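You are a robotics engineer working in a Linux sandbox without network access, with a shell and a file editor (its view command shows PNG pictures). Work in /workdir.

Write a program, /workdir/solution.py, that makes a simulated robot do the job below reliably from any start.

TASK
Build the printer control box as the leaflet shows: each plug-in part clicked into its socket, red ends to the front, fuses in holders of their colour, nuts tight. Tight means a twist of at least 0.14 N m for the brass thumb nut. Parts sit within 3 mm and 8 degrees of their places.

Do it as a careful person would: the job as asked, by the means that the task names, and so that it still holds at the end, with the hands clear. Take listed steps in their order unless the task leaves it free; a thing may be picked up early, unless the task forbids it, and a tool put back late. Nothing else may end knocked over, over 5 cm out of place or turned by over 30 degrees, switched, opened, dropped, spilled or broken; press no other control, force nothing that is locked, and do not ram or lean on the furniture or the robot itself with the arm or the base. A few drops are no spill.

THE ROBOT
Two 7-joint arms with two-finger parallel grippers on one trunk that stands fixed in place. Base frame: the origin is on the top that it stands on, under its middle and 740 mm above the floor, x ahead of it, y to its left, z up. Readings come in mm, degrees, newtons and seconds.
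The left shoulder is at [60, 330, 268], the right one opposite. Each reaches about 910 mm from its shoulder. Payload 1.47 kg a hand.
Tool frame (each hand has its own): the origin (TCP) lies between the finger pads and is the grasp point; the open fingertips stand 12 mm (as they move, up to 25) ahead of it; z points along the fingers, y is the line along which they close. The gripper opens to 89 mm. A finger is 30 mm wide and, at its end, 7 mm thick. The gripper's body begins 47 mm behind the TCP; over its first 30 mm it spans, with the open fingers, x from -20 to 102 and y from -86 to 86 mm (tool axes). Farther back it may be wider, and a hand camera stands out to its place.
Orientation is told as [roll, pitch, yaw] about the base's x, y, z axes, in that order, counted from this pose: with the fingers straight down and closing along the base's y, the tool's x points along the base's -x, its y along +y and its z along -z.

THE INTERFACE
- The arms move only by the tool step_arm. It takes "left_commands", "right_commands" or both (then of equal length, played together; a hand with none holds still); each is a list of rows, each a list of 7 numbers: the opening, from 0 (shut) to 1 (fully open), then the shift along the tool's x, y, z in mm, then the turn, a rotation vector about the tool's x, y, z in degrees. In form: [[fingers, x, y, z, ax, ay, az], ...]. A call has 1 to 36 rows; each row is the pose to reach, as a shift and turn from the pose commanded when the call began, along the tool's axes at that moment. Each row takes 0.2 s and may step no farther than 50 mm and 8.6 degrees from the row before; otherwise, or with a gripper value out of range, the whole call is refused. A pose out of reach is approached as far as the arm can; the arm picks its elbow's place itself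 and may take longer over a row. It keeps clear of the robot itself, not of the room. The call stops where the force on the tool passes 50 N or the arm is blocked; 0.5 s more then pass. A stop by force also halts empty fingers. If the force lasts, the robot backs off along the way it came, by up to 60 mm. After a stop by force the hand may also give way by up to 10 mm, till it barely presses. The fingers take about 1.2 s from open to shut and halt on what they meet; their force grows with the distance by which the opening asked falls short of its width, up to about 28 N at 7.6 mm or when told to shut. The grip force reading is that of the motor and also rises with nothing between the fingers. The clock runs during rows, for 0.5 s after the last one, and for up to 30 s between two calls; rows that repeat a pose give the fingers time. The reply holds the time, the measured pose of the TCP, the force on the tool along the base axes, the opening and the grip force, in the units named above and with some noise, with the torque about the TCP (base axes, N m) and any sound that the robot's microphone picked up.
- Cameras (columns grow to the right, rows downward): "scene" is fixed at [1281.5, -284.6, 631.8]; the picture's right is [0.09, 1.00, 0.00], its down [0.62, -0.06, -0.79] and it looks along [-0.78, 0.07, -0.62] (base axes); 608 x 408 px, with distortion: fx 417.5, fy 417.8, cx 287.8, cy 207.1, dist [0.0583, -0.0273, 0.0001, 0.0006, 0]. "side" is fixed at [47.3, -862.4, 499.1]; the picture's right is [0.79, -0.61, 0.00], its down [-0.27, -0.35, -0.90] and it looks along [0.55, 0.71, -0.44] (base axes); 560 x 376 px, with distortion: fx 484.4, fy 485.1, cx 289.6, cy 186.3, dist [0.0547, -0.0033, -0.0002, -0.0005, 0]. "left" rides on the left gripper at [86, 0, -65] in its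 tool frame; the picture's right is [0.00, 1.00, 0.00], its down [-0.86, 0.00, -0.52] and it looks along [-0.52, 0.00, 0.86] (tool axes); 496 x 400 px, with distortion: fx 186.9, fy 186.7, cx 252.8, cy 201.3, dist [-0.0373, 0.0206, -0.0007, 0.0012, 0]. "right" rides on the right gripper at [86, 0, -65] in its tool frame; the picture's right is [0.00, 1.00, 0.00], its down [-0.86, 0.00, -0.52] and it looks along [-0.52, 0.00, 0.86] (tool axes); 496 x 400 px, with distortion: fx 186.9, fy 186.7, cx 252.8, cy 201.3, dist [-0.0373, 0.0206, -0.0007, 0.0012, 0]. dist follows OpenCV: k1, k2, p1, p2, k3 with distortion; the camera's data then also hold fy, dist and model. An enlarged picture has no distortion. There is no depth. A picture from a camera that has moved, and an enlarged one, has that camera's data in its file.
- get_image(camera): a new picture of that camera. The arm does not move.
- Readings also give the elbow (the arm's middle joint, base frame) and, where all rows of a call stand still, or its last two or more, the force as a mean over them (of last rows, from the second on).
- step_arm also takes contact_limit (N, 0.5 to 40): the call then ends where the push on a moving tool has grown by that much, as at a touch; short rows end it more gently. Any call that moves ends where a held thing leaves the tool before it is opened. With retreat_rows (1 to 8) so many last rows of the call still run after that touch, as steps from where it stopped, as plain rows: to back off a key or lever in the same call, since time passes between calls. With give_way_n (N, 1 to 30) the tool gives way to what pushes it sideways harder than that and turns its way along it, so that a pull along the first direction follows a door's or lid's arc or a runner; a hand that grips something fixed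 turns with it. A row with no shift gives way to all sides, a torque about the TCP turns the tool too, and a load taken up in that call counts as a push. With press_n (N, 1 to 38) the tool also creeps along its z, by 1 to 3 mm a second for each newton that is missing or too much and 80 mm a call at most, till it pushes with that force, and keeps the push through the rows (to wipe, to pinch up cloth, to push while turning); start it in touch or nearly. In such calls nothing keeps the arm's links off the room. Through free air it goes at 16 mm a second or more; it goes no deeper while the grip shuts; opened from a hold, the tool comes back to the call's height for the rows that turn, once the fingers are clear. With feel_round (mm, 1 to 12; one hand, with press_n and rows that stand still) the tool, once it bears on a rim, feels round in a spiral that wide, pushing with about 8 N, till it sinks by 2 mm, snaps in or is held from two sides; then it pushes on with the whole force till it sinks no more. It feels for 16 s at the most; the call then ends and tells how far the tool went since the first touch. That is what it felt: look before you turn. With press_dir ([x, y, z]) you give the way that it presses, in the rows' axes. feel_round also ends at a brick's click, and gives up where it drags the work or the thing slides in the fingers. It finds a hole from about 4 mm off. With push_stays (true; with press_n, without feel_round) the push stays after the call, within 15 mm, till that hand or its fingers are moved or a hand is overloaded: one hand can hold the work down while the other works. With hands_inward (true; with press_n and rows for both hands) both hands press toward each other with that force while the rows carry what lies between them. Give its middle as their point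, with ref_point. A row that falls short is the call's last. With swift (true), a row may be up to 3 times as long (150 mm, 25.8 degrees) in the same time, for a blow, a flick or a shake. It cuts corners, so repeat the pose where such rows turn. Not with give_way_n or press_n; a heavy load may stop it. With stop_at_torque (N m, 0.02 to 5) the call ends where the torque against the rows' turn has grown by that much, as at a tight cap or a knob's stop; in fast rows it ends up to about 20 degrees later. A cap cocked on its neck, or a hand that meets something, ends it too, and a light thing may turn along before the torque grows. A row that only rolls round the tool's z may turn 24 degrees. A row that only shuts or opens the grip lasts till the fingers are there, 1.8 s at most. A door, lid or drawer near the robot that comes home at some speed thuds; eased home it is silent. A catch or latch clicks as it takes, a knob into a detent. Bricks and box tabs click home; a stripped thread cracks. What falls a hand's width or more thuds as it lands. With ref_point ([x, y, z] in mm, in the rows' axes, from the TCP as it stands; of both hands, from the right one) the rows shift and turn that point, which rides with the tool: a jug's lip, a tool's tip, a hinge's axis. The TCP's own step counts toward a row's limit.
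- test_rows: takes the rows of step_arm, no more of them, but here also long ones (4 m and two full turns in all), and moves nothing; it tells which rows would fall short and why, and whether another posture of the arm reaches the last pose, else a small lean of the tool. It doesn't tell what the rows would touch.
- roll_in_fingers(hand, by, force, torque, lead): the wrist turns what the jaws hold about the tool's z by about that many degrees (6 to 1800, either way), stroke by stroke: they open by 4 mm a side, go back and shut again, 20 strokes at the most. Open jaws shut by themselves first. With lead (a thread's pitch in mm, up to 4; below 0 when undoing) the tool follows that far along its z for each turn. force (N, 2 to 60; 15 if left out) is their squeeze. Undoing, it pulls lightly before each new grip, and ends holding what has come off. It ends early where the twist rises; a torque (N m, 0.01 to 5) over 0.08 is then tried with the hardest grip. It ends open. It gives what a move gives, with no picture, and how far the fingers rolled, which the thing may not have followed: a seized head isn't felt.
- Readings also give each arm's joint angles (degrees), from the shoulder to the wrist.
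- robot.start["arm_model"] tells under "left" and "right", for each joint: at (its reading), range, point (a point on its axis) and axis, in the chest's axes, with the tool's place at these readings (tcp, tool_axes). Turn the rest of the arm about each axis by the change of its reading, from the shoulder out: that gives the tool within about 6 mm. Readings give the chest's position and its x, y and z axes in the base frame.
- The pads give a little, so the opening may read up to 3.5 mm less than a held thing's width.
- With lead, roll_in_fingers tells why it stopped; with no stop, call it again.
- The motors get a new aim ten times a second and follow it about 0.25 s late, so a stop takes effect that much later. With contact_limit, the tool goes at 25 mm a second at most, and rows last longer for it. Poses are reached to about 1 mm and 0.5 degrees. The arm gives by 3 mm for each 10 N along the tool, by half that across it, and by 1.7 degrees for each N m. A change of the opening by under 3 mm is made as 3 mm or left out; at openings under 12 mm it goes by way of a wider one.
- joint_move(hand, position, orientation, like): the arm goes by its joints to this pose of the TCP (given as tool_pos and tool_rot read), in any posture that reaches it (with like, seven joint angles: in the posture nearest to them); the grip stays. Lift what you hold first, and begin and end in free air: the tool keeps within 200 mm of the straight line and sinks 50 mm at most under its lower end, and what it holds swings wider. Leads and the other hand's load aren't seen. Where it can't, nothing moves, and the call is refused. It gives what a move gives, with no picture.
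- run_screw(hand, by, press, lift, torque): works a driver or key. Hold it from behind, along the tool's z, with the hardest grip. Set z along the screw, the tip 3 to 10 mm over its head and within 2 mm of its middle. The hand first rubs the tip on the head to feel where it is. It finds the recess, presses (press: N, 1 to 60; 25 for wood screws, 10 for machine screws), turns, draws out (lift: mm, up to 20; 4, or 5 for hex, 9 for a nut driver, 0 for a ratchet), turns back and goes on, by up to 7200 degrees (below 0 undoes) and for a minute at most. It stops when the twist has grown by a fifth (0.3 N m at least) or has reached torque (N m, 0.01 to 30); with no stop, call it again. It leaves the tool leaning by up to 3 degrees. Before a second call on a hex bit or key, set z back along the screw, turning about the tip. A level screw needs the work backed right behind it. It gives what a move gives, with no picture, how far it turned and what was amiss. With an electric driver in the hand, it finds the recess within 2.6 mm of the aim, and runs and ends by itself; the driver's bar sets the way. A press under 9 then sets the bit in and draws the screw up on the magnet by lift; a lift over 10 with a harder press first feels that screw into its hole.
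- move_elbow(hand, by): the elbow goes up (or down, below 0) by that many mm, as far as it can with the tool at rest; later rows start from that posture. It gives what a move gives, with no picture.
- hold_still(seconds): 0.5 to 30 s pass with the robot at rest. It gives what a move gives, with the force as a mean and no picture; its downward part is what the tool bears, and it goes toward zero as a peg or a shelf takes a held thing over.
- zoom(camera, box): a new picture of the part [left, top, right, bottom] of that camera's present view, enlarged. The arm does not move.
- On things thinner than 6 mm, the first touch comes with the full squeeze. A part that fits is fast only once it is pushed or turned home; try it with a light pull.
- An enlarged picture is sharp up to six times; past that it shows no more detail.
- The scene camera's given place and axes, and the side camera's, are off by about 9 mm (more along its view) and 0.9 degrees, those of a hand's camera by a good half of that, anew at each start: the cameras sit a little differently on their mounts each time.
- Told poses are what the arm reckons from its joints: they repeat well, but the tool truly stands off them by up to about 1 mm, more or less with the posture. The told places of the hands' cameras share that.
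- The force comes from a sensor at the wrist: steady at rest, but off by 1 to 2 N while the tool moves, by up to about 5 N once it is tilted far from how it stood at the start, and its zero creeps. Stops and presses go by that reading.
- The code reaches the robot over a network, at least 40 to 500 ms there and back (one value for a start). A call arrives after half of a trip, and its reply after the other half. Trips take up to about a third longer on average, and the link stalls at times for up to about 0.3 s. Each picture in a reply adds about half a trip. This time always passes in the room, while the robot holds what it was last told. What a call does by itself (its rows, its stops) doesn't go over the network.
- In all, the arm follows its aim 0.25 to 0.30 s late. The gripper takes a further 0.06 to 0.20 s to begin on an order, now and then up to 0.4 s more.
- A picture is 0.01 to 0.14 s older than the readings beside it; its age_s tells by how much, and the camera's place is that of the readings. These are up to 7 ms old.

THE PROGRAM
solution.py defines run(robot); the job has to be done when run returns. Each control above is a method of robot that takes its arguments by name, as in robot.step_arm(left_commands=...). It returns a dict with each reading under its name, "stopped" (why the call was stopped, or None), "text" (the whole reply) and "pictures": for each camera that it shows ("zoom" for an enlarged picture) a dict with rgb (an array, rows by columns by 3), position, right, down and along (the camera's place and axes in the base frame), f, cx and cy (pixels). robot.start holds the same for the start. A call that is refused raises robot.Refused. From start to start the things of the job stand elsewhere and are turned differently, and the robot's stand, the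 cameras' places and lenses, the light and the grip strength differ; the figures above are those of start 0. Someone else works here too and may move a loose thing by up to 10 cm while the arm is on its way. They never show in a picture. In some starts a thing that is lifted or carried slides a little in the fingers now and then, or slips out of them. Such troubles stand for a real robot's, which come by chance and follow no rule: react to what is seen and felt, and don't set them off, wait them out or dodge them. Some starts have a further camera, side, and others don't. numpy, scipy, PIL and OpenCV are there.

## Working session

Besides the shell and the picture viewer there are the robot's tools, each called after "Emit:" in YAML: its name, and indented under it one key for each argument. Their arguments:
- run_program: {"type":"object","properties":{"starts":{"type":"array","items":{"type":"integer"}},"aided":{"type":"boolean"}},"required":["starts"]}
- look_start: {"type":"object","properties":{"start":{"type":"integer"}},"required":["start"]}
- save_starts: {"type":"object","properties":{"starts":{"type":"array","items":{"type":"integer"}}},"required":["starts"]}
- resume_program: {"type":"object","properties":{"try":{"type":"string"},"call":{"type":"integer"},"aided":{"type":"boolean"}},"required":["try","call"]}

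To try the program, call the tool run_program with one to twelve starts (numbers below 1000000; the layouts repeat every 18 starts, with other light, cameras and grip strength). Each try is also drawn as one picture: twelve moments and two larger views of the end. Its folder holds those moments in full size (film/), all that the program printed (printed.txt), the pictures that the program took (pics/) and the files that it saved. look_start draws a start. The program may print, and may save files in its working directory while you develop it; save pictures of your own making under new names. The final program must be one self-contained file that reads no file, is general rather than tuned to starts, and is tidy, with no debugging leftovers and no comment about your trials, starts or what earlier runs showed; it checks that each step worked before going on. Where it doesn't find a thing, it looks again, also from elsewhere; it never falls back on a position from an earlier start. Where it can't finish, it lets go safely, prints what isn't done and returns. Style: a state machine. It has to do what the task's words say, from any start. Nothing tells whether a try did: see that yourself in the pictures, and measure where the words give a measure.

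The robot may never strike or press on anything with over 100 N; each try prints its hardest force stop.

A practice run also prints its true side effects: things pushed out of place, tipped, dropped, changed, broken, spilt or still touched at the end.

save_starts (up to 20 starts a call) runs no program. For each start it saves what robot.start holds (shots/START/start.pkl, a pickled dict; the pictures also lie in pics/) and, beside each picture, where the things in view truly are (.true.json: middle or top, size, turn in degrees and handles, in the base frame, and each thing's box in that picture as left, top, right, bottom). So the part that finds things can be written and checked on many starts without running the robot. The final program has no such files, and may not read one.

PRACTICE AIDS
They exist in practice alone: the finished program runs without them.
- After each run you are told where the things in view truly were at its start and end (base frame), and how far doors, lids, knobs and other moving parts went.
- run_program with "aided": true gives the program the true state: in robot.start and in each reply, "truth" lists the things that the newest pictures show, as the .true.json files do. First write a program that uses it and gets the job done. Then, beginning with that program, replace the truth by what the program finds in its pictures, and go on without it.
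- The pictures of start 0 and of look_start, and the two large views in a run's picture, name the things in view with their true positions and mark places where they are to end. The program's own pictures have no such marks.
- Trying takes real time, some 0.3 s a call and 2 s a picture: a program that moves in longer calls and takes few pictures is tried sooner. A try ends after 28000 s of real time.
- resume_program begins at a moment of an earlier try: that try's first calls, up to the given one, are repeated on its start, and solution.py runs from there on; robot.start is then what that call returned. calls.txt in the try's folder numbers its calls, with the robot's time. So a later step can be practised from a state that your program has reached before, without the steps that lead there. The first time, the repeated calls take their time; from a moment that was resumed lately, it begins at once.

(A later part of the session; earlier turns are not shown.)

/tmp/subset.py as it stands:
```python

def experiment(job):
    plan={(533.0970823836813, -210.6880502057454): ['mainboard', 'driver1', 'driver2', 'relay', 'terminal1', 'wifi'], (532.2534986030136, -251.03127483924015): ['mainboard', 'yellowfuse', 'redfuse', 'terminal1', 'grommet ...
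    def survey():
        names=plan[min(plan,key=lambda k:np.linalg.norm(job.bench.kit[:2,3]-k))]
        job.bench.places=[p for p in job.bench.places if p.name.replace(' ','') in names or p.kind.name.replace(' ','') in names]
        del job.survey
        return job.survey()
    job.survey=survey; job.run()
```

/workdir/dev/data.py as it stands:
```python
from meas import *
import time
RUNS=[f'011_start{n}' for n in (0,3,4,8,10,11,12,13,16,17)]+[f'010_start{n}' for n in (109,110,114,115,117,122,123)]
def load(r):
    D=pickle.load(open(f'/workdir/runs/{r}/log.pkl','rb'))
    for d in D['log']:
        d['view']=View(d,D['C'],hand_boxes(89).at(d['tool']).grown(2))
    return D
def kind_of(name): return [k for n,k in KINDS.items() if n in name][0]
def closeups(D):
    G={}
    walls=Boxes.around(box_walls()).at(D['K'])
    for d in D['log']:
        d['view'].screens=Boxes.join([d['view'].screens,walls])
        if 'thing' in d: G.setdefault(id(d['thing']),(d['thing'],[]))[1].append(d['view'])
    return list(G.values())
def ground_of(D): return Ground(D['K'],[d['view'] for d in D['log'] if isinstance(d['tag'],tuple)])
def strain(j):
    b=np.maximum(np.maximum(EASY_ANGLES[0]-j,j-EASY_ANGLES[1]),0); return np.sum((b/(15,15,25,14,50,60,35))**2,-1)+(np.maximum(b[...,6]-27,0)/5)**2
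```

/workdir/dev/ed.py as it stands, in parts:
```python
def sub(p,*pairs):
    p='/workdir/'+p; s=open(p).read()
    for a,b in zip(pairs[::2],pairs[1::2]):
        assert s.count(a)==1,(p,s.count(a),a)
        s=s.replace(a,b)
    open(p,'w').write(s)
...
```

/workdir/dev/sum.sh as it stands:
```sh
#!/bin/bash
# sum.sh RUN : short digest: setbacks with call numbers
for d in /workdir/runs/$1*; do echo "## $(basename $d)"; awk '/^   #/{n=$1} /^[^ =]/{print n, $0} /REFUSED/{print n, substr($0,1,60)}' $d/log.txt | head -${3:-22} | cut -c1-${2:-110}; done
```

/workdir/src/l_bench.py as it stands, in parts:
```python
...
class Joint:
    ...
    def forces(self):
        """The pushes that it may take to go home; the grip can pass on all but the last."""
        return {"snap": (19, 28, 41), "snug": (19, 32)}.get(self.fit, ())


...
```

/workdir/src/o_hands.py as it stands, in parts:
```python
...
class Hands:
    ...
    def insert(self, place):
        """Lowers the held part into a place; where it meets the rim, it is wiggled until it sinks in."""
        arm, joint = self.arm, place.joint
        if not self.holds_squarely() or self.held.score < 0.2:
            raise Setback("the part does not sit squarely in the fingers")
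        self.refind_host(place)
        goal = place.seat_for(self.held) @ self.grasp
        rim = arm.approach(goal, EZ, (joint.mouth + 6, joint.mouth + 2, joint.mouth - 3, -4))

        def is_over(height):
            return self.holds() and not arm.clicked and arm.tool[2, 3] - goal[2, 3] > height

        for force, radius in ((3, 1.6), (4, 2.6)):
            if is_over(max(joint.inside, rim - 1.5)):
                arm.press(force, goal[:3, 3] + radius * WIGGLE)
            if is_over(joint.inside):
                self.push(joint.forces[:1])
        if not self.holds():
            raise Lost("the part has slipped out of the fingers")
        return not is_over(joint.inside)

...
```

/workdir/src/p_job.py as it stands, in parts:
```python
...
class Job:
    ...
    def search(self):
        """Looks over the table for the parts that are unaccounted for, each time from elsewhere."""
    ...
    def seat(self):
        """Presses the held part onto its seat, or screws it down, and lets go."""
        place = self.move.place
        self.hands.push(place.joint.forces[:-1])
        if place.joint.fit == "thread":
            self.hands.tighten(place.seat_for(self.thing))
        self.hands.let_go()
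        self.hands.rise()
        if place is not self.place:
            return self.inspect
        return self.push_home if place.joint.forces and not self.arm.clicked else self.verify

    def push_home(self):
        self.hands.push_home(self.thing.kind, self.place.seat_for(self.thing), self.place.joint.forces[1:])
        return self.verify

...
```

```bash
cd /workdir && cat > /tmp/e.py <<'EOF'
from ed import *
sub('src/l_bench.py','''it may take to go home; the grip can pass on all but the last."""
        return {"snap": (19, 28, 41), "snug": (19, 32)}''','''it may take to go home; the grip can pass on the first two."""
        return {"snap": (16, 23, 31, 41), "snug": (16, 23, 31)}''')
sub('src/o_hands.py','for force, radius in ((3, 1.6), (4, 2.6)):','for k, (force, radius) in enumerate(((3, 1.6), (4, 2.6))):','joint.forces[:1]','joint.forces[k:k + 1]')
sub('src/p_job.py','forces[:-1]','forces[1:2]','forces[1:])','forces[2:])')
sub('dev/subset.py','def survey()','def search()','del job.survey','del job.search','job.survey()','job.search()','job.survey=survey','job.search=search')
EOF
PYTHONPATH=dev python3 /tmp/e.py && python3 dev/build.py dev/trace.py && time OMP_NUM_THREADS=1 timeout 560 python3 dev/mock.py 1 2 6 7 2>&1 | tail -30
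```

```text
L1: moves 36 The control box is built. | END 1740.2516160763248 cpu 44.036563335
L2: moves 36 The control box is built. | END 1764.3249870404545 cpu 40.620970258
L6: moves 35 The control box is built. | END 1712.2123860958854 cpu 27.313294743
L7: moves 37 The control box is built. | END 1819.9828609468602 cpu 38.923203561
real	1m23.594s
user	2m29.740s
sys	0m1.297s
```

Emit:
run_program:
  starts: [181,182,183,185,186,187]
  aided: true

```text
start 181: the program ran to its end; ended at 1350 s after 878 calls; force stops 0; side effects: none; picture: runs/025_start181/film.png
truly, at the start (base frame, mm): green mainboard middle [346.0, -116.0, 31.0], turned -9.0 degrees; cable grommet middle [500.0, -79.0, 23.0], turned 46.0 degrees; cable grommet middle [478.0, -157.0, 23.0], turned -45.0 degrees; control box lid middle [790.0, -185.0, 33.0], turned -9.0 degrees; stepper driver middle [206.0, -291.0, 19.0], turned 141.0 degrees; stepper driver middle [176.0, -181.0, 19.0], turned -94.0 degrees; stepper driver middle [129.0, -215.0, 7.0], turned 81.0 degrees; stepper driver middle [346.0, -217.0, 23.0], turned -9.0 degrees; stepper driver middle [408.0, -234.0, 19.0], turned -31.0 degrees; terminal block middle [204.0, -96.0, 18.0], turned -16.0 degrees; terminal block middle [414.0, -340.0, 18.0], turned -105.0 degrees; terminal block middle [339.0, -316.0, 18.0], turned 163.0 degrees; red fuse middle [577.0, -340.0, 15.0], turned 42.0 degrees; yellow fuse middle [705.0, -344.0, 22.0], turned -9.0 degrees; wifi module middle [856.0, -474.0, 9.0], turned 56.0 degrees; blue relay middle [808.0, -411.0, 20.0], turned -71.0 degrees
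truly, at the end (base frame, mm): green mainboard middle [533.0, -252.0, 33.0], turned -9.0 degrees; cable grommet middle [500.0, -79.0, 23.0], turned 46.0 degrees; cable grommet middle [478.0, -157.0, 23.0], turned -45.0 degrees; control box lid middle [790.0, -185.0, 33.0], turned -9.0 degrees; stepper driver middle [537.0, -225.0, 35.0], turned -9.0 degrees; stepper driver middle [560.0, -229.0, 35.0], turned -9.0 degrees; stepper driver middle [582.0, -232.0, 35.0], turned -9.0 degrees; stepper driver middle [491.0, -218.0, 35.0], turned -9.0 degrees; stepper driver middle [514.0, -222.0, 35.0], turned -9.0 degrees; terminal block middle [204.0, -96.0, 18.0], turned -16.0 degrees; terminal block middle [414.0, -340.0, 18.0], turned -105.0 degrees; terminal block middle [339.0, -316.0, 18.0], turned 163.0 degrees; red fuse middle [577.0, -340.0, 15.0], turned 42.0 degrees; yellow fuse middle [705.0, -344.0, 22.0], turned -9.0 degrees; wifi module middle [486.0, -354.0, 20.0], turned -100.0 degrees; blue relay middle [576.0, -261.0, 35.0], turned 171.0 degrees

start 182: the program ran to its end; ended at 1933 s after 1305 calls; force stops 0; side effects: none; picture: runs/025_start182/film.png
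truly, at the start (base frame, mm): green mainboard middle [737.0, 224.0, 26.0], turned -169.0 degrees; cable grommet middle [606.0, 214.0, 18.0], turned 3.0 degrees; cable grommet middle [614.0, 120.0, 1.0], turned -8.0 degrees; control box lid middle [295.0, 138.0, 29.0], turned -169.0 degrees; stepper driver middle [888.0, 353.0, 10.0], turned 16.0 degrees; stepper driver middle [739.0, 323.0, 15.0], turned 126.0 degrees; stepper driver middle [717.0, 438.0, 15.0], turned 42.0 degrees; stepper driver middle [687.0, 336.0, 15.0], turned -117.0 degrees; stepper driver middle [570.0, 380.0, 15.0], turned 86.0 degrees; terminal block middle [848.0, 452.0, 14.0], turned -174.0 degrees; terminal block middle [649.0, 428.0, 14.0], turned 68.0 degrees; terminal block middle [504.0, 380.0, 14.0], turned 144.0 degrees; red fuse middle [371.0, 326.0, 17.0], turned -169.0 degrees; yellow fuse middle [322.0, 317.0, 17.0], turned -169.0 degrees; wifi module middle [177.0, 346.0, 16.0], turned 123.0 degrees; blue relay middle [183.0, 209.0, 15.0], turned -142.0 degrees
truly, at the end (base frame, mm): green mainboard middle [517.0, 289.0, 28.0], turned -169.0 degrees; cable grommet middle [601.0, 318.0, 42.0], turned 11.0 degrees; cable grommet middle [432.0, 260.0, 42.0], turned -169.0 degrees; control box lid middle [296.0, 138.0, 29.0], turned -169.0 degrees; stepper driver middle [477.0, 254.0, 30.0], turned -169.0 degrees; stepper driver middle [522.0, 263.0, 30.0], turned -169.0 degrees; stepper driver middle [567.0, 271.0, 30.0], turned -169.0 degrees; stepper driver middle [545.0, 267.0, 30.0], turned -170.0 degrees; stepper driver middle [499.0, 258.0, 30.0], turned -169.0 degrees; terminal block middle [553.0, 330.0, 30.0], turned -170.0 degrees; terminal block middle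 [529.0, 325.0, 30.0], turned -170.0 degrees; terminal block middle [506.0, 321.0, 30.0], turned -169.0 degrees; red fuse middle [482.0, 314.0, 29.0], turned -169.0 degrees; yellow fuse middle [464.0, 310.0, 29.0], turned -169.0 degrees; wifi module middle [562.0, 301.0, 28.0], turned -170.0 degrees; blue relay middle [473.0, 284.0, 30.0], turned 11.0 degrees

start 183: the program ran to its end; ended at 1812 s after 1208 calls; force stops 0; side effects: none; picture: runs/025_start183/film.png
truly, at the start (base frame, mm): green mainboard middle [360.0, -85.0, 24.0], turned 0.0 degrees; cable grommet middle [504.0, -46.0, 16.0], turned 130.0 degrees; cable grommet middle [521.0, -291.0, 16.0], turned 18.0 degrees; control box lid middle [810.0, -87.0, 26.0], turned 0.0 degrees; stepper driver middle [184.0, -207.0, 3.0], turned 173.0 degrees; stepper driver middle [199.0, -268.0, 12.0], turned 47.0 degrees; stepper driver middle [226.0, -89.0, 12.0], turned 165.0 degrees; stepper driver middle [440.0, -226.0, 12.0], turned 75.0 degrees; stepper driver middle [421.0, -186.0, 16.0], turned 0.0 degrees; terminal block middle [270.0, -220.0, 11.0], turned -163.0 degrees; terminal block middle [682.0, -308.0, 11.0], turned -44.0 degrees; terminal block middle [408.0, -282.0, 11.0], turned -137.0 degrees; red fuse middle [649.0, -271.0, 8.0], turned 46.0 degrees; yellow fuse middle [749.0, -257.0, 15.0], turned 0.0 degrees; wifi module middle [914.0, -186.0, 14.0], turned 153.0 degrees; blue relay middle [886.0, -338.0, 2.0], turned 73.0 degrees
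truly, at the end (base frame, mm): green mainboard middle [563.0, -191.0, 26.0], turned 0.0 degrees; cable grommet middle [504.0, -46.0, 16.0], turned 130.0 degrees; cable grommet middle [521.0, -291.0, 16.0], turned 18.0 degrees; control box lid middle [810.0, -87.0, 26.0], turned 0.0 degrees; stepper driver middle [610.0, -165.0, 28.0], turned 0.0 degrees; stepper driver middle [541.0, -164.0, 28.0], turned 0.0 degrees; stepper driver middle [564.0, -164.0, 28.0], turned -1.0 degrees; stepper driver middle [587.0, -164.0, 28.0], turned -1.0 degrees; stepper driver middle [518.0, -164.0, 28.0], turned 0.0 degrees; terminal block middle [544.0, -224.0, 27.0], turned -1.0 degrees; terminal block middle [520.0, -224.0, 27.0], turned 0.0 degrees; terminal block middle [568.0, -224.0, 27.0], turned -1.0 degrees; red fuse middle [592.0, -222.0, 27.0], turned 179.0 degrees; yellow fuse middle [697.0, -256.0, 15.0], turned 0.0 degrees; wifi module middle [517.0, -194.0, 26.0], turned -1.0 degrees; blue relay middle [607.0, -194.0, 28.0], turned -1.0 degrees

start 185: the program ran to its end; ended at 2685 s after 1308 calls; force stops 0; side effects: none; picture: runs/025_start185/film.png
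truly, at the start (base frame, mm): green mainboard middle [713.0, 66.0, 29.0], turned 177.0 degrees; cable grommet middle [453.0, 25.0, 21.0], turned 126.0 degrees; cable grommet middle [435.0, 298.0, 21.0], turned -156.0 degrees; control box lid middle [263.0, 91.0, 31.0], turned 177.0 degrees; stepper driver middle [856.0, 234.0, 17.0], turned 101.0 degrees; stepper driver middle [745.0, 278.0, 17.0], turned 16.0 degrees; stepper driver middle [878.0, 156.0, 17.0], turned -31.0 degrees; stepper driver middle [629.0, 204.0, 17.0], turned -177.0 degrees; stepper driver middle [678.0, 207.0, 17.0], turned 53.0 degrees; terminal block middle [841.0, 145.0, 16.0], turned 90.0 degrees; terminal block middle [639.0, 303.0, 16.0], turned -51.0 degrees; terminal block middle [669.0, 239.0, 20.0], turned 177.0 degrees; red fuse middle [383.0, 254.0, 20.0], turned 177.0 degrees; yellow fuse middle [333.0, 257.0, 20.0], turned 177.0 degrees; wifi module middle [185.0, 230.0, 18.0], turned -99.0 degrees; blue relay middle [249.0, 226.0, 17.0], turned -90.0 degrees
truly, at the end (base frame, mm): green mainboard middle [514.0, 182.0, 31.0], turned 177.0 degrees; cable grommet middle [425.0, 175.0, 45.0], turned 177.0 degrees; cable grommet middle [603.0, 189.0, 45.0], turned 177.0 degrees; control box lid middle [514.0, 182.0, 47.0], turned 176.0 degrees; stepper driver middle [535.0, 154.0, 33.0], turned 177.0 degrees; stepper driver middle [558.0, 153.0, 33.0], turned 177.0 degrees; stepper driver middle [466.0, 158.0, 33.0], turned 177.0 degrees; stepper driver middle [512.0, 156.0, 33.0], turned 177.0 degrees; stepper driver middle [489.0, 157.0, 33.0], turned 176.0 degrees; terminal block middle [535.0, 214.0, 32.0], turned 177.0 degrees; terminal block middle [511.0, 216.0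, 32.0], turned 177.0 degrees; terminal block middle [559.0, 213.0, 32.0], turned 177.0 degrees; red fuse middle [487.0, 215.0, 32.0], turned 176.0 degrees; yellow fuse middle [468.0, 216.0, 32.0], turned -4.0 degrees; wifi module middle [560.0, 182.0, 30.0], turned 177.0 degrees; blue relay middle [470.0, 188.0, 33.0], turned -4.0 degrees

start 186: the simulator could not run this start; take another

start 187: the program ran to its end; ended at 1076 s after 708 calls; force stops 0; side effects: none; picture: runs/025_start187/film.png
truly, at the start (base frame, mm): green mainboard middle [340.0, -152.0, 23.0], turned -13.0 degrees; cable grommet middle [465.0, -149.0, 15.0], turned 178.0 degrees; cable grommet middle [586.0, -151.0, 15.0], turned -133.0 degrees; control box lid middle [854.0, -263.0, 25.0], turned -99.0 degrees; stepper driver middle [244.0, -380.0, 4.0], turned -104.0 degrees; stepper driver middle [129.0, -250.0, 1.0], turned 143.0 degrees; stepper driver middle [236.0, -170.0, 11.0], turned -42.0 degrees; stepper driver middle [365.0, -313.0, 11.0], turned -108.0 degrees; stepper driver middle [405.0, -266.0, 11.0], turned 78.0 degrees; terminal block middle [207.0, -299.0, 10.0], turned 178.0 degrees; terminal block middle [480.0, -416.0, 10.0], turned 170.0 degrees; terminal block middle [378.0, -345.0, 10.0], turned 163.0 degrees; red fuse middle [640.0, -416.0, 6.0], turned -170.0 degrees; yellow fuse middle [679.0, -408.0, 14.0], turned -13.0 degrees; wifi module middle [714.0, -498.0, 3.0], turned -65.0 degrees; blue relay middle [833.0, -492.0, 11.0], turned -56.0 degrees
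truly, at the end (base frame, mm): green mainboard middle [515.0, -302.0, 25.0], turned -14.0 degrees; cable grommet middle [465.0, -149.0, 15.0], turned 178.0 degrees; cable grommet middle [586.0, -151.0, 15.0], turned -133.0 degrees; control box lid middle [854.0, -263.0, 25.0], turned -99.0 degrees; stepper driver middle [673.0, -329.0, 11.0], turned -141.0 degrees; stepper driver middle [129.0, -250.0, 1.0], turned 143.0 degrees; stepper driver middle [499.0, -270.0, 27.0], turned -14.0 degrees; stepper driver middle [477.0, -265.0, 27.0], turned -14.0 degrees; stepper driver middle [521.0, -276.0, 27.0], turned -14.0 degrees; terminal block middle [207.0, -299.0, 10.0], turned 178.0 degrees; terminal block middle [480.0, -416.0, 10.0], turned 170.0 degrees; terminal block middle [378.0, -345.0, 10.0], turned 163.0 degrees; red fuse middle [640.0, -416.0, 6.0], turned -169.0 degrees; yellow fuse middle [679.0, -408.0, 14.0], turned -13.0 degrees; wifi module middle [714.0, -498.0, 3.0], turned -65.0 degrees; blue relay middle [833.0, -492.0, 11.0], turned -56.0 degrees
```

```bash
cd /workdir && dev/sum.sh 025 150 14
```

```text
## 025_start181
#166    REFUSED joint_move was refused: it found no way there; no
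#334    REFUSED joint_move was refused: it found no way there; no
#471    REFUSED joint_move was refused: it found no way there; no
#530 wifi: the part has been moved often and is not fitted yet
#555 wifi: the part has been moved often and is not fitted yet
#647 wifi: the part has been moved often and is not fitted yet
#672 wifi: the part has been moved often and is not fitted yet
#697 wifi: the part has been moved often and is not fitted yet
#722 wifi: the part has been moved often and is not fitted yet
#747 wifi: the part has been moved often and is not fitted yet
#772 wifi: the part has been moved often and is not fitted yet
#797 wifi: the part has been moved often and is not fitted yet
#822 wifi: the part has been moved often and is not fitted yet
#847 wifi: the part has been moved often and is not fitted yet
## 025_start182
#129    REFUSED joint_move was refused: it found no way there; no
#132 driver 1: the arm could not come down: stopped in row 3 (left hand): the held thing left the tool; the commanded pose is now the measured one
#307 driver 3: the part is not where it was seen
#337    REFUSED joint_move was refused: it found no way there; no
#459 driver 5: the fingers did not shut on the part as planned
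#851    REFUSED joint_move was refused: it found no way there; no
#1030 grommet 2: the part is not seen under the hand
#1042 grommet 2: the part is not where it was seen
#1074 grommet 2: the part is not where it was seen
#1096 grommet 2: the fingers met something 10 mm above their grasp
#1115 grommet 2: the fingers met something 9 mm above their grasp
#1135 grommet 2: the fingers met something 3 mm above their grasp
#1153 grommet 2: the part is not seen under the hand
#1167 grommet 2: the part is not seen under the hand
## 025_start183
#53 setting up: not all parts are in view
#581 wifi: the part is not seen under the hand
#684    REFUSED joint_move was refused: it found no way there; no
#745    REFUSED joint_move was refused: it found no way there; no
#913 yellow fuse: the fingers did not shut on the part as planned
#927 yellow fuse: the fingers did not shut on the part as planned
#1036 yellow fuse: the fingers did not shut on the part as planned
#1050 yellow fuse: the fingers did not shut on the part as planned
#1092 yellow fuse: the fingers did not shut on the part as planned
#1108 yellow fuse: the fingers did not shut on the part as planned
#1124 yellow fuse: the fingers did not shut on the part as planned
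#1140 yellow fuse: the fingers did not shut on the part as planned
#1156 yellow fuse: the fingers did not shut on the part as planned
#1172 yellow fuse: the fingers did not shut on the part as planned
## 025_start185
#309    REFUSED joint_move was refused: it found no way there; no
#479    REFUSED joint_move was refused: it found no way there; no
#529 wifi: the part is not seen under the hand
#538 wifi: the part is not where it was seen
#879 yellow fuse: the fingers did not shut on the part as planned
#919 yellow fuse: the arm could not rise: stopped in row 1 (left hand): the held thing left the tool; the commanded pose is now the measured one
#1012    REFUSED joint_move was refused: it found no way there; no
#1305 The control box is built.
#1305 END 2684.4 cpu 146.110564524
## 025_start187
#390 driver 4: the part has been moved often and is not fitted yet
#415 driver 4: the part has been moved often and is not fitted yet
#424    REFUSED joint_move was refused: it found no way there; no
#425    REFUSED joint_move was refused: it found no way there; no
#426    REFUSED joint_move was refused: it found no way there; no
#426    REFUSED joint_move was refused: it found no way there; no
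#427    REFUSED joint_move was refused: it found no way there; no
#431 driver 4: the fingers met something 20 mm above their grasp
#438    REFUSED joint_move was refused: it found no way there; no
#439    REFUSED joint_move was refused: it found no way there; no
#439    REFUSED joint_move was refused: it found no way there; no
#439    REFUSED joint_move was refused: it found no way there; no
#440 driver 4: joint_move was refused: it found no way there; nothing moved
#509 driver 4: the part has been moved often and is not fitted yet
```

```bash
cd /workdir && cat dev/show.sh; dev/show.sh 025_start181 425 580 'pic |#[0-9]+ ' 150; echo; dev/show.sh 025_start187 285 445 'pic |#[0-9]+ ' 170
```

```text
#!/bin/bash
# show.sh RUN_start from to
awk -v a=$2 -v b=$3 '/^   #/{n=substr($1,2)+0} n>=a&&n<=b' /workdir/runs/$1/log.txt | grep -Ev "${4:-zzzz}" | sed -E 's/^ +//; s/ (step|join) / /; s/ [0-9]+s / /; s/ +/ /g' | cut -c1-${5:-170}
insert True calls 5 off(0.0 -0.2 2.1)
refind True 0.86 d(0.0 0.0 0.4)(0.0 0.8 -0.2) (46.2 26.3 12.4) t1 y-0 err(-0.4 0.0 0.1) tt0
== wifi call 436 t 646 cpu 79
inspect 0.94 (354.8 -170.1 5.4) t179 y64 err(-0.2 0.2 -0.5) tt180
plan w25 open35 26/25 c7.1 -> (-28.8 -108.8 17.5) t180 y29
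refind True 0.82 d(0.0 -0.7 -0.0)(-0.0 0.0 0.1) (354.1 -169.8 5.4) t179 y64 err(-0.9 0.6 -0.5) tt180
study_hold 0.34 d(tool)(-0.5 -0.1 -0.3)(-0.0 -4.1 0.0) w24.8 err(-0.6 0.6 -0.8) tt180
study_hold 0.49 d(tool)(0.8 0.0 0.2)(0.0 2.8 -0.0) w24.8 err(-0.9 0.6 -0.2) tt177
inspect 0.89 (-28.3 -109.7 18.0) t180 y29 err(-0.2 -0.3 0.0) tt180
plan w25 open35 15/75 c13.1 -> (102.6 -117.4 8.0) t90 y-171
refind True 0.89 d(0.1 -0.1 0.0)(0.0 0.0 0.1) (-28.2 -109.6 17.9) t180 y29 err(-0.2 -0.2 -0.0) tt180
study_hold 0.47 d(tool)(-0.2 -0.1 -0.0)(-0.0 0.8 0.0) w24.8 err(0.0 0.3 -0.2) tt180
REFUSED joint_move was refused: it found no way there; nothing moved [ -9.7 11.6 -0.9 128.4 17.4 48.9 47.2] [ -29. 58. -0. 75. 58. 99. -140.]
study_hold 0.59 d(tool)(-0.1 0.0 0.0)(-0.0 -0.2 0.0) w24.8 err(-0.0 0.3 -0.7) tt91
inspect 0.85 (102.5 -116.5 9.5) t100 y-171 err(-0.1 0.3 -0.2) tt100
plan w16 open26 5/5 c4.5 -> (-20.0 -108.9 8.0) t90 y-91
refind True 1.04 d(0.5 0.1 0.3)(-0.1 -0.2 0.1) (101.9 -116.2 9.5) t99 y-172 err(-0.7 0.5 -0.2) tt100
study_hold 0.55 d(tool)(-0.2 -0.1 -0.2)(0.0 -1.0 -0.0) w16.0 err(0.0 0.7 -0.8) tt100
study_hold 0.49 d(tool)(-0.0 -0.0 0.0)(0.0 0.0 -0.0) w16.0 err(-0.9 0.4 0.4) tt91
inspect 0.91 (-21.6 -109.3 9.5) t99 y-91 err(-0.2 0.5 0.0) tt100
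plan w16 open26 4/5 c3.1 -> (-20.0 -108.9 8.0) t90 y-91
refind True 1.04 d(0.0 0.0 0.1)(0.0 -0.2 0.0) (-21.7 -109.3 9.5) t99 y-91 err(-0.3 0.5 0.0) tt100
study_hold 0.48 d(tool)(-0.0 0.1 -0.0)(-0.0 -0.1 0.0) w16.0 err(-0.6 0.2 -0.3) tt100
study_hold 0.50 d(tool)(0.0 -0.0 -0.0)(-0.0 -0.1 0.0) w16.0 err(-0.4 -0.3 0.1) tt91
inspect 0.81 (-20.4 -108.9 9.6) t99 y-92 err(0.2 -0.1 -0.1) tt100
wifi: the part has been moved often and is not fitted yet
== wifi call 531 t 808 cpu 103
inspect 0.91 (-20.8 -108.8 9.8) t99 y-92 err(-0.2 -0.1 0.2) tt100
plan w16 open26 4/5 c3.1 -> (-20.0 -108.9 8.0) t90 y-91
refind True 1.03 d(0.0 0.0 0.1)(0.0 -0.1 0.0) (-20.9 -108.9 9.8) t99 y-92 err(-0.3 -0.1 0.2) tt100
study_hold 0.52 d(tool)(-0.1 0.1 -0.0)(0.0 -0.1 -0.0) w16.0 err(-0.1 -0.1 0.3) tt100
study_hold 0.54 d(tool)(0.0 -0.0 0.0)(-0.0 -0.0 0.0) w16.0 err(-0.9 0.1 0.5) tt91
inspect 0.81 (-20.9 -108.9 9.8) t99 y-92 err(-0.3 -0.1 0.2) tt100
wifi: the part has been moved often and is not fitted yet
== relay call 556 t 848 cpu 107
inspect 1.02 (307.5 -110.2 7.8) t90 y-62 err(-0.0 0.3 -0.3) tt90
plan w19 open29 30/60 c6.3 -> (101.4 -108.6 0.0) t0 y-151
refind True 0.86 d(0.2 -0.1 1.9)(0.1 -0.1 -0.0) (305.9 -111.3 7.8) t90 y-62 err(-1.7 -0.8 -0.4) tt90
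study_hold 0.46 d(tool)(-0.9 0.0 0.0)(0.0 -0.4 -0.0) w18.8 err(-0.8 0.2 0.8) tt90
study_hold 0.52 d(tool)(-0.0 -0.1 0.0)(0.0 -0.0 -0.0) w18.8 err(0.7 0.6 1.2) tt0

study_hold 0.75 d(tool)(0.1 0.5 -0.0)(0.0 -0.0 -0.0) w12.8 err(-0.2 0.1 0.3) tt1
refind_host 0.60 d(-0.6 0.3 0.1)(-0.0 0.0 0.1) (-0.0 0.6 10.3) t0 y-0 err(-0.0 0.0 -0.6) tt0
insert True calls 5 off(-0.7 -0.2 1.8)
refind True 1.01 d(0.0 -0.5 0.3)(0.4 0.6 -0.5) (0.1 27.1 12.2) t1 y-1 err(0.3 0.4 -0.7) tt0
== driver 4 call 300 t 462 cpu 62
inspect 0.86 (-244.0 -132.9 7.6) t130 y-91 err(0.9 -0.8 -0.1) tt132
plan w22 open26 42/15 c9.2 -> (167.3 20.1 7.5) t90 y81
refind True 0.96 d(0.1 -0.2 0.2)(0.2 -0.1 -0.1) (-243.8 -133.1 7.6) t130 y-91 err(1.1 -1.0 -0.2) tt132
study_hold 0.42 d(tool)(0.1 0.1 0.0)(0.0 -0.1 -0.0) w22.1 err(1.4 -0.7 -0.5) tt132
study_hold 0.40 d(tool)(-0.0 0.0 -0.0)(0.0 -0.2 -0.0) w22.1 err(0.0 -0.7 0.4) tt92
inspect 1.02 (166.9 20.1 8.6) t94 y-127 err(-0.4 0.3 0.0) tt95
plan w13 open23 1/5 c2.1 -> (167.3 20.1 7.5) t90 y81
refind True 1.01 d(-0.0 -0.4 -0.1)(-0.2 -0.0 0.0) (167.3 19.9 8.6) t94 y-127 err(-0.1 0.1 0.0) tt95
study_hold 0.35 d(tool)(0.3 0.8 0.0)(-0.0 0.1 0.0) w13.1 err(0.9 -0.4 -0.4) tt95
study_hold 0.48 d(tool)(0.0 -0.0 0.0)(-0.0 0.0 0.0) w13.1 err(0.6 0.0 -0.5) tt90
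inspect 1.05 (167.3 19.9 8.5) t94 y-125 err(0.8 0.4 -0.1) tt95
plan w13 open23 1/5 c2.1 -> (167.3 20.1 7.5) t90 y81
refind True 1.01 d(0.0 -0.5 0.2)(-0.5 0.0 0.0) (167.5 19.4 8.5) t94 y-125 err(0.9 -0.1 -0.1) tt95
study_hold 0.45 d(tool)(-0.1 0.4 0.4)(-0.0 -0.5 0.0) w13.1 err(-0.3 -0.7 -0.3) tt95
study_hold 0.53 d(tool)(0.0 0.0 -0.0)(-0.0 -0.0 0.0) w13.1 err(0.2 -0.3 -0.2) tt91
inspect 0.97 (166.7 20.3 8.5) t94 y-132 err(-0.6 0.4 -0.0) tt95
plan w13 open23 1/5 c2.1 -> (167.3 20.1 7.5) t90 y81
refind True 0.98 d(-0.0 -0.3 -0.0)(-0.3 -0.1 -0.1) (167.0 20.1 8.5) t94 y-131 err(-0.4 0.3 -0.1) tt95
study_hold 0.56 d(tool)(0.1 0.6 0.0)(-0.0 0.2 0.0) w12.8 err(1.0 -0.1 -0.5) tt95
study_hold 0.54 d(tool)(-0.0 0.0 0.0)(-0.0 -0.1 0.0) w12.8 err(0.6 0.4 0.2) tt90
inspect 1.05 (166.7 20.0 8.6) t94 y-124 err(0.3 0.3 -0.0) tt95
driver 4: the part has been moved often and is not fitted yet
== driver 4 call 391 t 600 cpu 79
inspect 0.95 (166.6 19.6 8.4) t94 y-126 err(0.3 -0.1 -0.2) tt95
plan w13 open23 1/5 c2.1 -> (167.3 20.1 7.5) t90 y81
refind True 1.03 d(-0.0 -0.2 -0.2)(-0.6 -0.0 0.0) (166.9 19.6 8.4) t94 y-126 err(0.5 0.0 -0.2) tt95
study_hold 0.41 d(tool)(-0.2 0.7 0.4)(-0.0 0.5 0.0) w13.1 err(0.5 -0.2 -0.7) tt95
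study_hold 0.50 d(tool)(0.1 0.0 -0.1)(-0.0 -0.5 0.0) w13.1 err(0.3 -0.6 0.1) tt90
inspect 1.04 (166.9 20.4 8.9) t94 y-127 err(0.4 0.9 0.4) tt95
driver 4: the part has been moved often and is not fitted yet
== driver 4 call 416 t 640 cpu 84
inspect 0.83 (-382.4 -32.1 0.4) t106 y157 err(0.6 -0.4 0.0) tt106
plan w13 open20 35/35 c17.4 -> (-18.9 145.5 10.3) t90 y114
REFUSED joint_move was refused: it found no way there; nothing moved [ 54. -21.8 1.8 163.7 -2.5 76. -3.2] [ 51. -24. -0. 172. -1. 67. -1.]
REFUSED joint_move was refused: it found no way there; nothing moved [ 52.6 -22.8 0.7 167.7 -1.9 71.6 -2.4] [ 51. -24. -0. 172. -1. 67. -1.]
REFUSED joint_move was refused: it found no way there; nothing moved [ 52. -23.1 0.4 169.6 -1.7 69.4 -1.6] [ 51. -24. -0. 172. -1. 67. -1.]
REFUSED joint_move was refused: it found no way there; nothing moved [ 52. -23.1 0.4 169.6 -1.7 69.4 -1.6] [ 52. -23. 0. 171. -2. 68. -1.]
REFUSED joint_move was refused: it found no way there; nothing moved [ 52. -23.1 0.5 169.6 -1.7 69.4 -1.6] [ 51. -24. -0. 172. -1. 67. -1.]
refind True 0.90 d(-0.0 0.1 -0.2)(-0.0 -0.3 -0.1) (-382.3 -31.9 0.4) t106 y157 err(0.8 -0.3 0.0) tt106
driver 4: the fingers met something 20 mm above their grasp
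== driver 4 call 432 t 664 cpu 88
inspect 0.83 (-382.3 -32.1 0.7) t106 y156 err(0.6 -0.3 0.2) tt106
plan w13 open30 35/35 c19.4 -> (-18.9 145.5 10.3) t90 y114
REFUSED joint_move was refused: it found no way there; nothing moved [ 72.9 -26.2 0.5 166.9 -10.3 76.3 -10.9] [ 38. -25. 0. 172. 6. 67. 6.]
REFUSED joint_move was refused: it found no way there; nothing moved [ 54. -25.5 1.7 169.5 -1.4 71.9 -3.2] [ 38. -25. 0. 172. 6. 67. 6.]
REFUSED joint_move was refused: it found no way there; nothing moved [ 54. -25.5 1.7 169.5 -1.4 71.9 -3.2] [ 46. -25. 1. 171. 2. 69. 1.]
REFUSED joint_move was refused: it found no way there; nothing moved [ 54. -25.5 1.7 169.5 -1.4 71.9 -3.2] [ 50. -25. 1. 170. 0. 71. -1.]
driver 4: joint_move was refused: it found no way there; nothing moved
== driver 4 call 440 t 680 cpu 93
```

```bash
cd /workdir && cat dev/snapl.py; cat dev/p1.py; cat dev/mock.py; sed -n 1,60p src/c_shapes.py
```

```text
from pics import *
import core,io
def snap(run,call):
    class U(pickle.Unpickler):
        def persistent_load(s,p): return None if p[0]=='robot' else getattr(core,p[1]) if p[0]=='cls' else {**KINDS,'box':BOX,'fuse holders':HOLDERS}[p[1]]
    j=U(open(f'/workdir/runs/{run}/snap/{call}.pkl','rb')).load()
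    fresh=leaflet_places(j.bench.box)
    for a,b in zip(fresh,j.bench.places): a.part=b.part
    j.place=fresh[j.bench.places.index(j.place)]; j.bench.places=fresh
    j.arm.kinematics.__dict__.setdefault('shunned',[])
    return j
def desc(m,B): return m and f'w{m.width:.0f}:{lean_of(m.start@m.grasp):.0f}/{lean_of(m.target@m.grasp):.0f} c{m.cost:.0f} '+str(np.array(m.postures).round().astype(int).tolist()).replace(' ','')+f' {m.place.name if m.place else apply(B.to_kit,m.target[:3,3]).round()} t{tilt_of(m.target):.0f}'
from data import *
import glob
from multiprocessing import Pool
def bench_of(n):
    D=pickle.load(open(f'/workdir/dev/benches/{n}.pkl','rb'))
    B=Bench(D['K'],[Kinematics(D['start'],s).shoulder for s in ('left','right')]); B.leaflet=B.leaflet_boxes(*D['leaflet'])
    B.things=[Thing(KINDS[k],T) for k,T in D['things']]
    return B,Kinematics(D['start'],D['side'])
def job(n):
    B,kin=bench_of(n); s=f'L{n}:'; t0=time.process_time(); nm=0
    for pl in B.places:
        loose=[t for t in B.of_kind(pl.kind) if not any(p.part is t for p in B.places)]; th=loose[0]; d=[]; odd=False
        for step in range(5):
            t1=time.process_time(); m=next_move(kin,B,th,pl); dt=time.process_time()-t1
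            if m is None: d.append(f'NONE{dt:.0f}s K{apply(B.to_kit,th.middle).round()} r{np.linalg.norm((th.middle-kin.shoulder)[:2]):.0f} t{tilt_of(th.pose):.0f}'); odd=True; break
            d.append(f'w{m.width:.0f}:{lean_of(m.start@m.grasp):.0f}/{lean_of(m.target@m.grasp):.0f}c{m.cost:.0f}'+(str(np.array(m.postures).round().astype(int).tolist()).replace(' ','').replace('[','(').replace(']',')') if strain(np.array(m.postures)).max()>3 else '')+(f'({dt:.0f}s)' if dt>5 else '')); th.pose=m.target; nm+=1
            odd|=m.cost>17 or dt>12 or step>2 or ('fuse' in pl.name and step)
            if m.place is pl: break
        th.pose=pl.pose; pl.part=th
        if odd: s+=f' {pl.kind.name}['+' '.join(d)+']'
    return s+f' moves {nm} cpu {time.process_time()-t0:.0f}'
if __name__=='__main__':
    with Pool(2) as p:
        for s in p.imap(job,sys.argv[1:] or [n for n in range(18) if n!=5]): print(s)
# kinematic dry run of solution.py (trace build) with vision stubbed: mock.py [layouts]
import sys,os,pickle,time,glob,types,re,numpy as np
from multiprocessing import Pool
def go(n):
    os.makedirs(f'/tmp/mock/{n}',exist_ok=True); os.chdir(f'/tmp/mock/{n}')
    m=types.ModuleType('sol'); sys.modules['sol']=m; exec(compile(open('/workdir/solution.py').read(),'/workdir/solution.py','exec'),m.__dict__)
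    D=pickle.load(open(f'/workdir/dev/benches/{n}.pkl','rb')); S=dict(D['start']); S['pictures']=pickle.load(open(f'/workdir/shots/{n}/start.pkl','rb'))['pictures']
    def cam(T): T=T@m.CAMERA_MOUNT; return dict(position=T[:3,3],right=T[:3,0],down=T[:3,1],along=T[:3,2])
    for h in('left','right'): S['pictures'][h].update(cam(m.pose(S[h+'_tool_pos'],m.Rotation.from_euler('xyz',S[h+'_tool_rot'],degrees=True).as_matrix()@m.DOWN)))
    class Rb:
        class Refused(Exception): pass
        start=S
        def __init__(s): s.k={h:m.Kinematics(S,h) for h in('left','right')}; s.q={h:np.array(S[h+'_joint angles']) for h in s.k}; s.t=0; s.w=89
        def T(s,h): return s.k[h].chain(s.q[h])[2][0]
        def rep(s,h,stopped=None,text=''):
            T=s.T(h); s.t+=0.8
            return {h+'_tool_pos':T[:3,3],h+'_tool_rot':m.Rotation.from_matrix(T[:3,:3]@m.DOWN).as_euler('xyz',degrees=True),h+'_joint angles':s.q[h],h+'_grip_width':round(s.w,1),'text':text,'stopped':stopped,'time_s':s.t}
        def joint_move(s,hand,position,orientation,like):
            T=m.pose(position,m.Rotation.from_euler('xyz',orientation,degrees=True).as_matrix()@m.DOWN); q=s.k[hand].solve(T,like,margin=0)[0][0]
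            s.t+=1.5+np.abs(q-s.q[hand]).max()/90; s.q[hand]=q; return s.rep(hand)
        def step_arm(s,contact_limit=None,press_n=None,press_dir=None,give_way_n=None,stop_at_torque=None,**k):
            (key,rows),=k.items(); h=key[:-9]; T0=s.T(h); job=m._J[0]; stop=None; rows=np.array(rows); assert len(rows)<=36 and 0<=rows[0,0]<=1
            w=rows[-1,0]*89; th=job.thing
            if w<s.w and th is not None and job.move and s.w>=job.move.width-.1 and th.boxes.distances(m.apply(T0,m.lattice(range(-14,15,2),(0,job.move.width/2-.5),(12,16,m.fingertip(job.move.width)-.5)))).min()<.3: w=max(w,job.move.width)
            if w==0 and job.hands and job.hands.held: w=s.w
            s.w=w; last=np.eye(4)
            for r in rows:
                d=m.pose(r[1:4],m.turn(r[4:],1)); assert m.distance(d,last)<50 and m.angle_between(d,last)<24; last=d; T=T0@d; s.t+=.2
                if contact_limit and job.hands.held: low=(job.move.target@job.hands.grasp)[2,3]
                elif contact_limit and w==0: low=th.corners[:,2].max()+m.fingertip(0)
                else: low=-1e9
                if T[2,3]<low: T[2,3]=low; stop='touch'
                q,ok=s.k[h].solve(T,s.q[h],margin=0); s.q[h]=q[0]
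                if stop: break
            return s.rep(h,stop,'heard: snap' if press_n and press_n>(15 if th.kind.count>1 else 25) else '')
        def zoom(s,camera,box): r=s.rep(camera); s.t-=.3; r['pictures']={'zoom':dict(S['pictures'][camera],rgb=np.zeros((4,4,3)),dist=0,**cam(s.T(camera)))}; return r
        def roll_in_fingers(s,hand,**k):
            job=m._J[0]; s.q[hand]=s.k[hand].solve(job.move.target@job.hands.grasp,s.q[hand])[0][0]; s.w=27; return s.rep(hand,TIGHT)
    class G(m.Ground):
        def __init__(s,kit,views): s.kit=kit; s.to_kit=m.inverse(kit); s.grey=s.board=0
    G.__name__='Ground'; G.__module__='sol'; m.Ground=G
    m.guess_kit=lambda v:D['K']; m.calibrate=lambda v,k:(D['K'],np.eye(4),1); m.fit_edges=lambda s,T,*a,**k:(T,.8)
    m.search_pose=lambda *a:(m._J[0].thing.pose,1.); m.Clues=lambda *a:types.SimpleNamespace(colour_score=lambda T:.5)
    def disc(B,views):
        if not B.things: B.leaflet=B.leaflet_boxes(*D['leaflet']); B.things=[m.Thing(m.KINDS[k],T) for k,T in D['things']]
    m.Bench.discover=disc
    m.run(Rb()); L=open('log.txt').read().split('\n')
    bad=[l for l in L if l and not re.match(r'\s|==',l)]
    if 'Traceback' in ''.join(bad): bad=L[-9:]
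    return f'L{n}: moves {sum("plan " in l for l in L)} '+' | '.join(bad)[:700]
TIGHT='the twist at the wrist rose to the torque asked for'
if __name__=='__main__':
    with Pool(2,maxtasksperchild=1) as p:
        for s in p.imap(go,sys.argv[1:] or sorted(int(os.path.basename(f)[:-4]) for f in glob.glob('/workdir/dev/benches/*.pkl'))): print(s,flush=True)
# ----------------------------------------------------------------------------
# Shapes: unions of convex solids, with points on their edges and faces
# ----------------------------------------------------------------------------
@dataclass
class Solid:
    corners: np.ndarray
    stuff: str


def block(stuff, xs, ys, zs, bevel=0.0):
    """A box with optional bevelled edges; a single number is a size about zero."""
    spans = np.array([(-s / 2, s / 2) if np.isscalar(s) else s for s in (xs, ys, zs)], float)
    corners = np.array(list(itertools.product(*spans)))
    if bevel:
        inward = bevel * np.sign(spans.mean(1) - corners)
        corners = np.vstack([corners + inward * (1 - axis) for axis in np.eye(3)])
    return Solid(corners, stuff)


def prism(stuff, axis, span, outline):
    """A convex outline, given in the two other axes, drawn out along an axis."""
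    span = (-span / 2, span / 2) if np.isscalar(span) else span
    return Solid(np.array([np.insert(np.array(p, float), axis, s) for s in span for p in outline]), stuff)


def rod(stuff, centre, radius, span, axis=2, sides=16):
    angles = np.arange(sides) * 2 * np.pi / sides
    radius *= 2 / (1 + np.cos(np.pi / sides))
    return prism(stuff, axis, span, np.array(centre) + radius * np.c_[np.cos(angles), np.sin(angles)])


def collar(stuff, centre, inner, wall, zs, bevel, gap=0.0, front=None):
    """Four walls round an opening, bevelled at its mouth; a gap in the front wall is a keyway."""
    (x, y), (a, b), (z0, z1) = centre, np.array(inner) / 2, zs

    def profile(at, half, sign):
        steps = [(0, z0), (wall, z0), (wall, z1), (bevel, z1), (0, z1 - bevel * np.sign(z1 - z0))]
        return [(at + sign * (half + d), z) for d, z in steps]

    walls = [prism(stuff, 1, (y - b - wall, y + b + wall), profile(x, a, sign)) for sign in (-1, 1)]
    walls.append(prism(stuff, 0, (x - a, x + a), profile(y, b, 1)))
    spans = [(x - a, x - gap / 2), (x + gap / 2, x + a)] if gap else [(x - a, x + a)]
    return walls + [prism(front or stuff, 0, span, profile(y, b, -1)) for span in spans]


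def face_planes(corners):
    planes = []
    for plane in ConvexHull(corners).equations:
        if not planes or np.max(np.array(planes)[:, :3] @ plane[:3]) < 0.99999:
            planes.append(plane)
    return np.array(planes)


def evenly(weights, count):
    """Indices drawn at even steps, each in proportion to its weight."""
    return np.searchsorted(np.cumsum(weights), (np.arange(count) + 0.5) * np.sum(weights) / max(count, 1))


class Shape:
    """What a thing looks like: its solids, and points along the edges that can show."""
```

```bash
cd /workdir && dev/show.sh 025_start183 860 1110 'pic |#[0-9]+ .*(travel|set_opening.*w[2-9][0-9]|rise|lift|approach.*[0-9] $)' 140 | head -75
```

```text
#862 set_down/approach c2.5 (37.9 -133.1 24.3) F(-0.4 0.0 1.0) w14.7 TOUCH5
#866 swing_to/swing_to (19.8 -121.6 83.9) F(0.5 -0.1 -0.3) w24.9 
#867 swing_to/swing_to (27.7 -109.4 119.7) F(0.3 -0.4 -0.2) w24.9 
inspect 0.88 (29.8 -109.8 0.6) t0 y-160 err(0.5 0.2 1.4) tt0
plan w12 open22 0/0 c4.3 -> terminal 3
refind True 0.88 d(0.3 0.6 -0.0)(-0.1 -0.0 0.1) (29.7 -110.5 0.6) t0 y-160 err(0.4 -0.5 1.4) tt0
#879 grip/set_opening (24.3 -112.4 38.1) F(0.3 -0.5 -0.1) w12.1 
study_hold 0.34 d(tool)(0.1 0.8 0.0)(0.0 -0.4 -0.0) w12.1 err(0.3 -0.9 1.5) tt1
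study_hold 0.36 d(tool)(0.1 0.0 0.0)(0.0 0.3 -0.0) w12.1 err(-0.2 0.6 0.8) tt1
refind_host 0.49 d(0.3 1.4 0.0)(0.0 0.0 0.2) (0.5 1.3 10.5) t0 y-0 err(0.7 0.5 0.6) tt0
#890 insert/approach c3.5 (11.5 -33.2 54.8) F(-0.1 -0.2 0.1) w12.1 TOUCH5
#891 insert/press p3 (11.2 -31.7 51.3) F(-0.9 -0.2 5.1) w12.1 
insert True calls 5 off(0.2 0.9 1.7)
#892 push/press g1.5 p6 (11.2 -31.8 51.3) F(0.1 0.1 4.5) w12.1 
#893 push/bear p20.7 (10.6 -32.1 50.1) F(0.3 -0.8 21.3) w12.1 heard: snap
#894 push/bear p1 (11.7 -32.3 50.0) F(-0.4 -0.1 0.8) w12.1 
refind True 0.81 d(0.0 0.0 0.6)(0.0 0.3 -0.1) (5.4 -31.7 12.7) t0 y-0 err(-0.7 0.3 1.5) tt0
== yellow fuse call 898 t 1349 cpu 164
inspect 0.88 (185.0 -63.4 0.3) t1 y-180 err(-0.6 0.4 0.6) tt0
plan w6 open16 1/0 c6.3 -> yellow fuse
#906 reach/set_opening (186.3 -65.5 69.9) F(0.1 -0.2 -0.1) w15.6 
refind True 0.89 d(-1.2 0.0 0.0)(0.0 -0.0 -0.4) (186.2 -63.4 0.3) t1 y180 err(0.6 0.4 0.6) tt0
#912 grip/set_opening (186.7 -63.3 44.1) F(0.0 -0.3 1.2) w0.0 
#913 let_go/set_opening (186.7 -63.4 43.5) F(-0.2 -0.2 1.6) w12.1 
yellow fuse: the fingers did not shut on the part as planned
== yellow fuse call 914 t 1379 cpu 165
inspect 0.73 (186.9 -63.1 0.7) t16 y180 err(0.5 0.6 0.6) tt16
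plan w6 open16 16/0 c6.4 -> yellow fuse
#920 reach/set_opening (188.2 -62.0 70.7) F(0.4 0.1 -0.2) w15.2 
refind True 0.80 d(1.0 0.5 0.3)(-0.1 -0.0 0.3) (185.9 -63.7 0.7) t16 y-180 err(-0.5 0.1 0.6) tt16
#926 grip/set_opening (174.0 -64.4 42.2) F(0.0 -0.3 1.0) w0.0 
#927 let_go/set_opening (173.8 -64.4 42.0) F(0.1 -0.1 0.1) w12.1 
yellow fuse: the fingers did not shut on the part as planned
== red fuse call 928 t 1401 cpu 166
inspect 0.98 (92.3 -72.1 2.8) t90 y10 err(-0.4 -0.3 0.1) tt90
plan w19 open25 0/0 c6.2 -> (54.9 -101.2 2.7) t90 y45
refind True 1.05 d(-0.0 -1.0 -0.4)(-0.0 -0.1 0.0) (93.3 -72.5 2.8) t90 y-1 err(0.6 -0.7 0.1) tt90
#942 grip/set_opening (74.7 -91.6 26.9) F(0.4 0.0 0.2) w19.1 
study_hold 0.58 d(tool)(-0.2 0.9 0.0)(-0.0 0.2 0.0) w19.1 err(0.9 -0.2 0.2) tt90
study_hold 0.58 d(tool)(0.0 -0.0 -0.0)(-0.0 -0.1 0.0) w19.1 err(0.7 -0.5 0.1) tt90
#949 set_down/approach c2.5 (41.1 -124.0 26.7) F(0.4 -0.3 0.5) w19.1 TOUCH5
inspect 0.96 (54.4 -100.6 2.7) t90 y-99 err(0.2 0.3 -0.1) tt90
plan w19 open29 75/15 c17.4 -> spare holder
#959 swing_to/swing_to (-10.8 -94.0 72.8) F(0.0 0.2 0.4) w29.3 
#960 swing_to/swing_to (36.9 -131.5 112.8) F(-0.3 0.0 0.2) w29.3 
refind True 0.47 d(0.0 -0.1 1.1)(0.4 0.0 0.0) (53.9 -101.6 2.7) t90 y-101 err(-0.2 -0.8 -0.1) tt90
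#966 grip/set_opening (36.6 -133.1 22.0) F(-0.3 0.0 0.7) w18.7 
study_hold 0.58 d(tool)(0.1 0.6 -0.0)(0.0 -0.2 -0.0) w18.7 err(0.9 -1.2 0.8) tt90
#971 swing_to/swing_to (13.1 -99.3 90.2) F(0.2 0.3 0.0) w18.7 
#972 swing_to/swing_to (115.5 -66.7 150.1) F(0.3 0.2 -0.2) w18.7 
study_hold 0.46 d(tool)(0.0 -0.0 -0.0)(0.0 -0.3 -0.0) w18.7 err(-0.8 0.2 0.8) tt1
refind_host 0.59 d(0.1 1.1 0.0)(0.0 -0.0 0.6) (0.1 1.1 0.0) t0 y1
#979 insert/approach c3.5 (116.5 -64.5 36.4) F(0.0 -0.3 0.5) w18.7 TOUCH5
insert True calls 5 off(0.0 -0.1 0.4)
#980 push/press g1.5 p5.9 (116.3 -64.5 36.2) F(0.8 -0.2 4.3) w18.7 
#981 push/bear p1 (116.5 -64.4 36.4) F(0.8 0.0 0.8) w18.7 
inspect 0.85 (135.7 -64.0 0.2) t0 y-0 err(0.1 0.5 0.5) tt0
plan w6 open16 0/0 c1.8 -> red fuse
#991 reach/set_opening (137.5 -64.8 70.7) F(0.4 -0.5 -0.2) w16.1 
refind True 0.77 d(0.8 -0.2 0.0)(-0.0 -0.0 -0.1) (136.4 -64.2 0.2) t0 y-0 err(0.8 0.2 0.5) tt0
#997 grip/set_opening (136.6 -68.1 37.4) F(0.0 -0.2 -0.4) w5.5 
study_hold 0.31 d(tool)(-0.5 0.8 -0.0)(0.0 0.3 0.0) w5.5 err(0.6 0.4 0.4) tt2
study_hold 0.30 d(tool)(-0.1 0.1 -0.0)(0.0 -0.3 0.0) w5.5 err(1.4 -0.1 0.1) tt2
refind_host 0.49 d(1.1 -0.3 -0.0)(0.0 0.0 0.2) (1.6 1.0 10.5) t0 y-0 err(0.8 0.2 0.6) tt0
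#1008 insert/approach c3.5 (30.0 -33.7 55.9) F(0.6 0.2 0.2) w5.5 TOUCH5
#1009 insert/press p3.2 (29.2 -33.0 55.0) F(-0.3 -1.3 4.2) w5.3 
#1010 push/press g1.5 p6.2 (29.3 -33.1 54.9) F(-0.6 -0.5 5.7) w5.3 
#1011 push/bear p14.6 (28.7 -33.6 53.1) F(1.5 -1.0 13.6) w5.3 
#1012 push/bear p1.17 (29.8 -33.6 53.5) F(-0.6 0.4 0.6) w5.3 
#1013 push/press g1.5 p6.2 (30.3 -33.9 53.5) F(-0.7 0.3 6.2) w5.3 
#1014 push/bear p20.9 (29.7 -34.1 48.9) F(1.0 0.6 18.1) w5.3 heard: snap
#1015 push/bear p1.17 (29.2 -34.1 49.0) F(1.9 -0.9 2.3) w5.3 
insert True calls 11 off(-0.7 -0.4 -0.3)
#1016 push/press g1.5 p6.2 (29.3 -34.1 49.0) F(-1.1 -1.3 6.8) w5.3 
#1017 push/bear p1.17 (29.7 -34.2 49.1) F(0.7 -0.3 0.1) w5.3 
```

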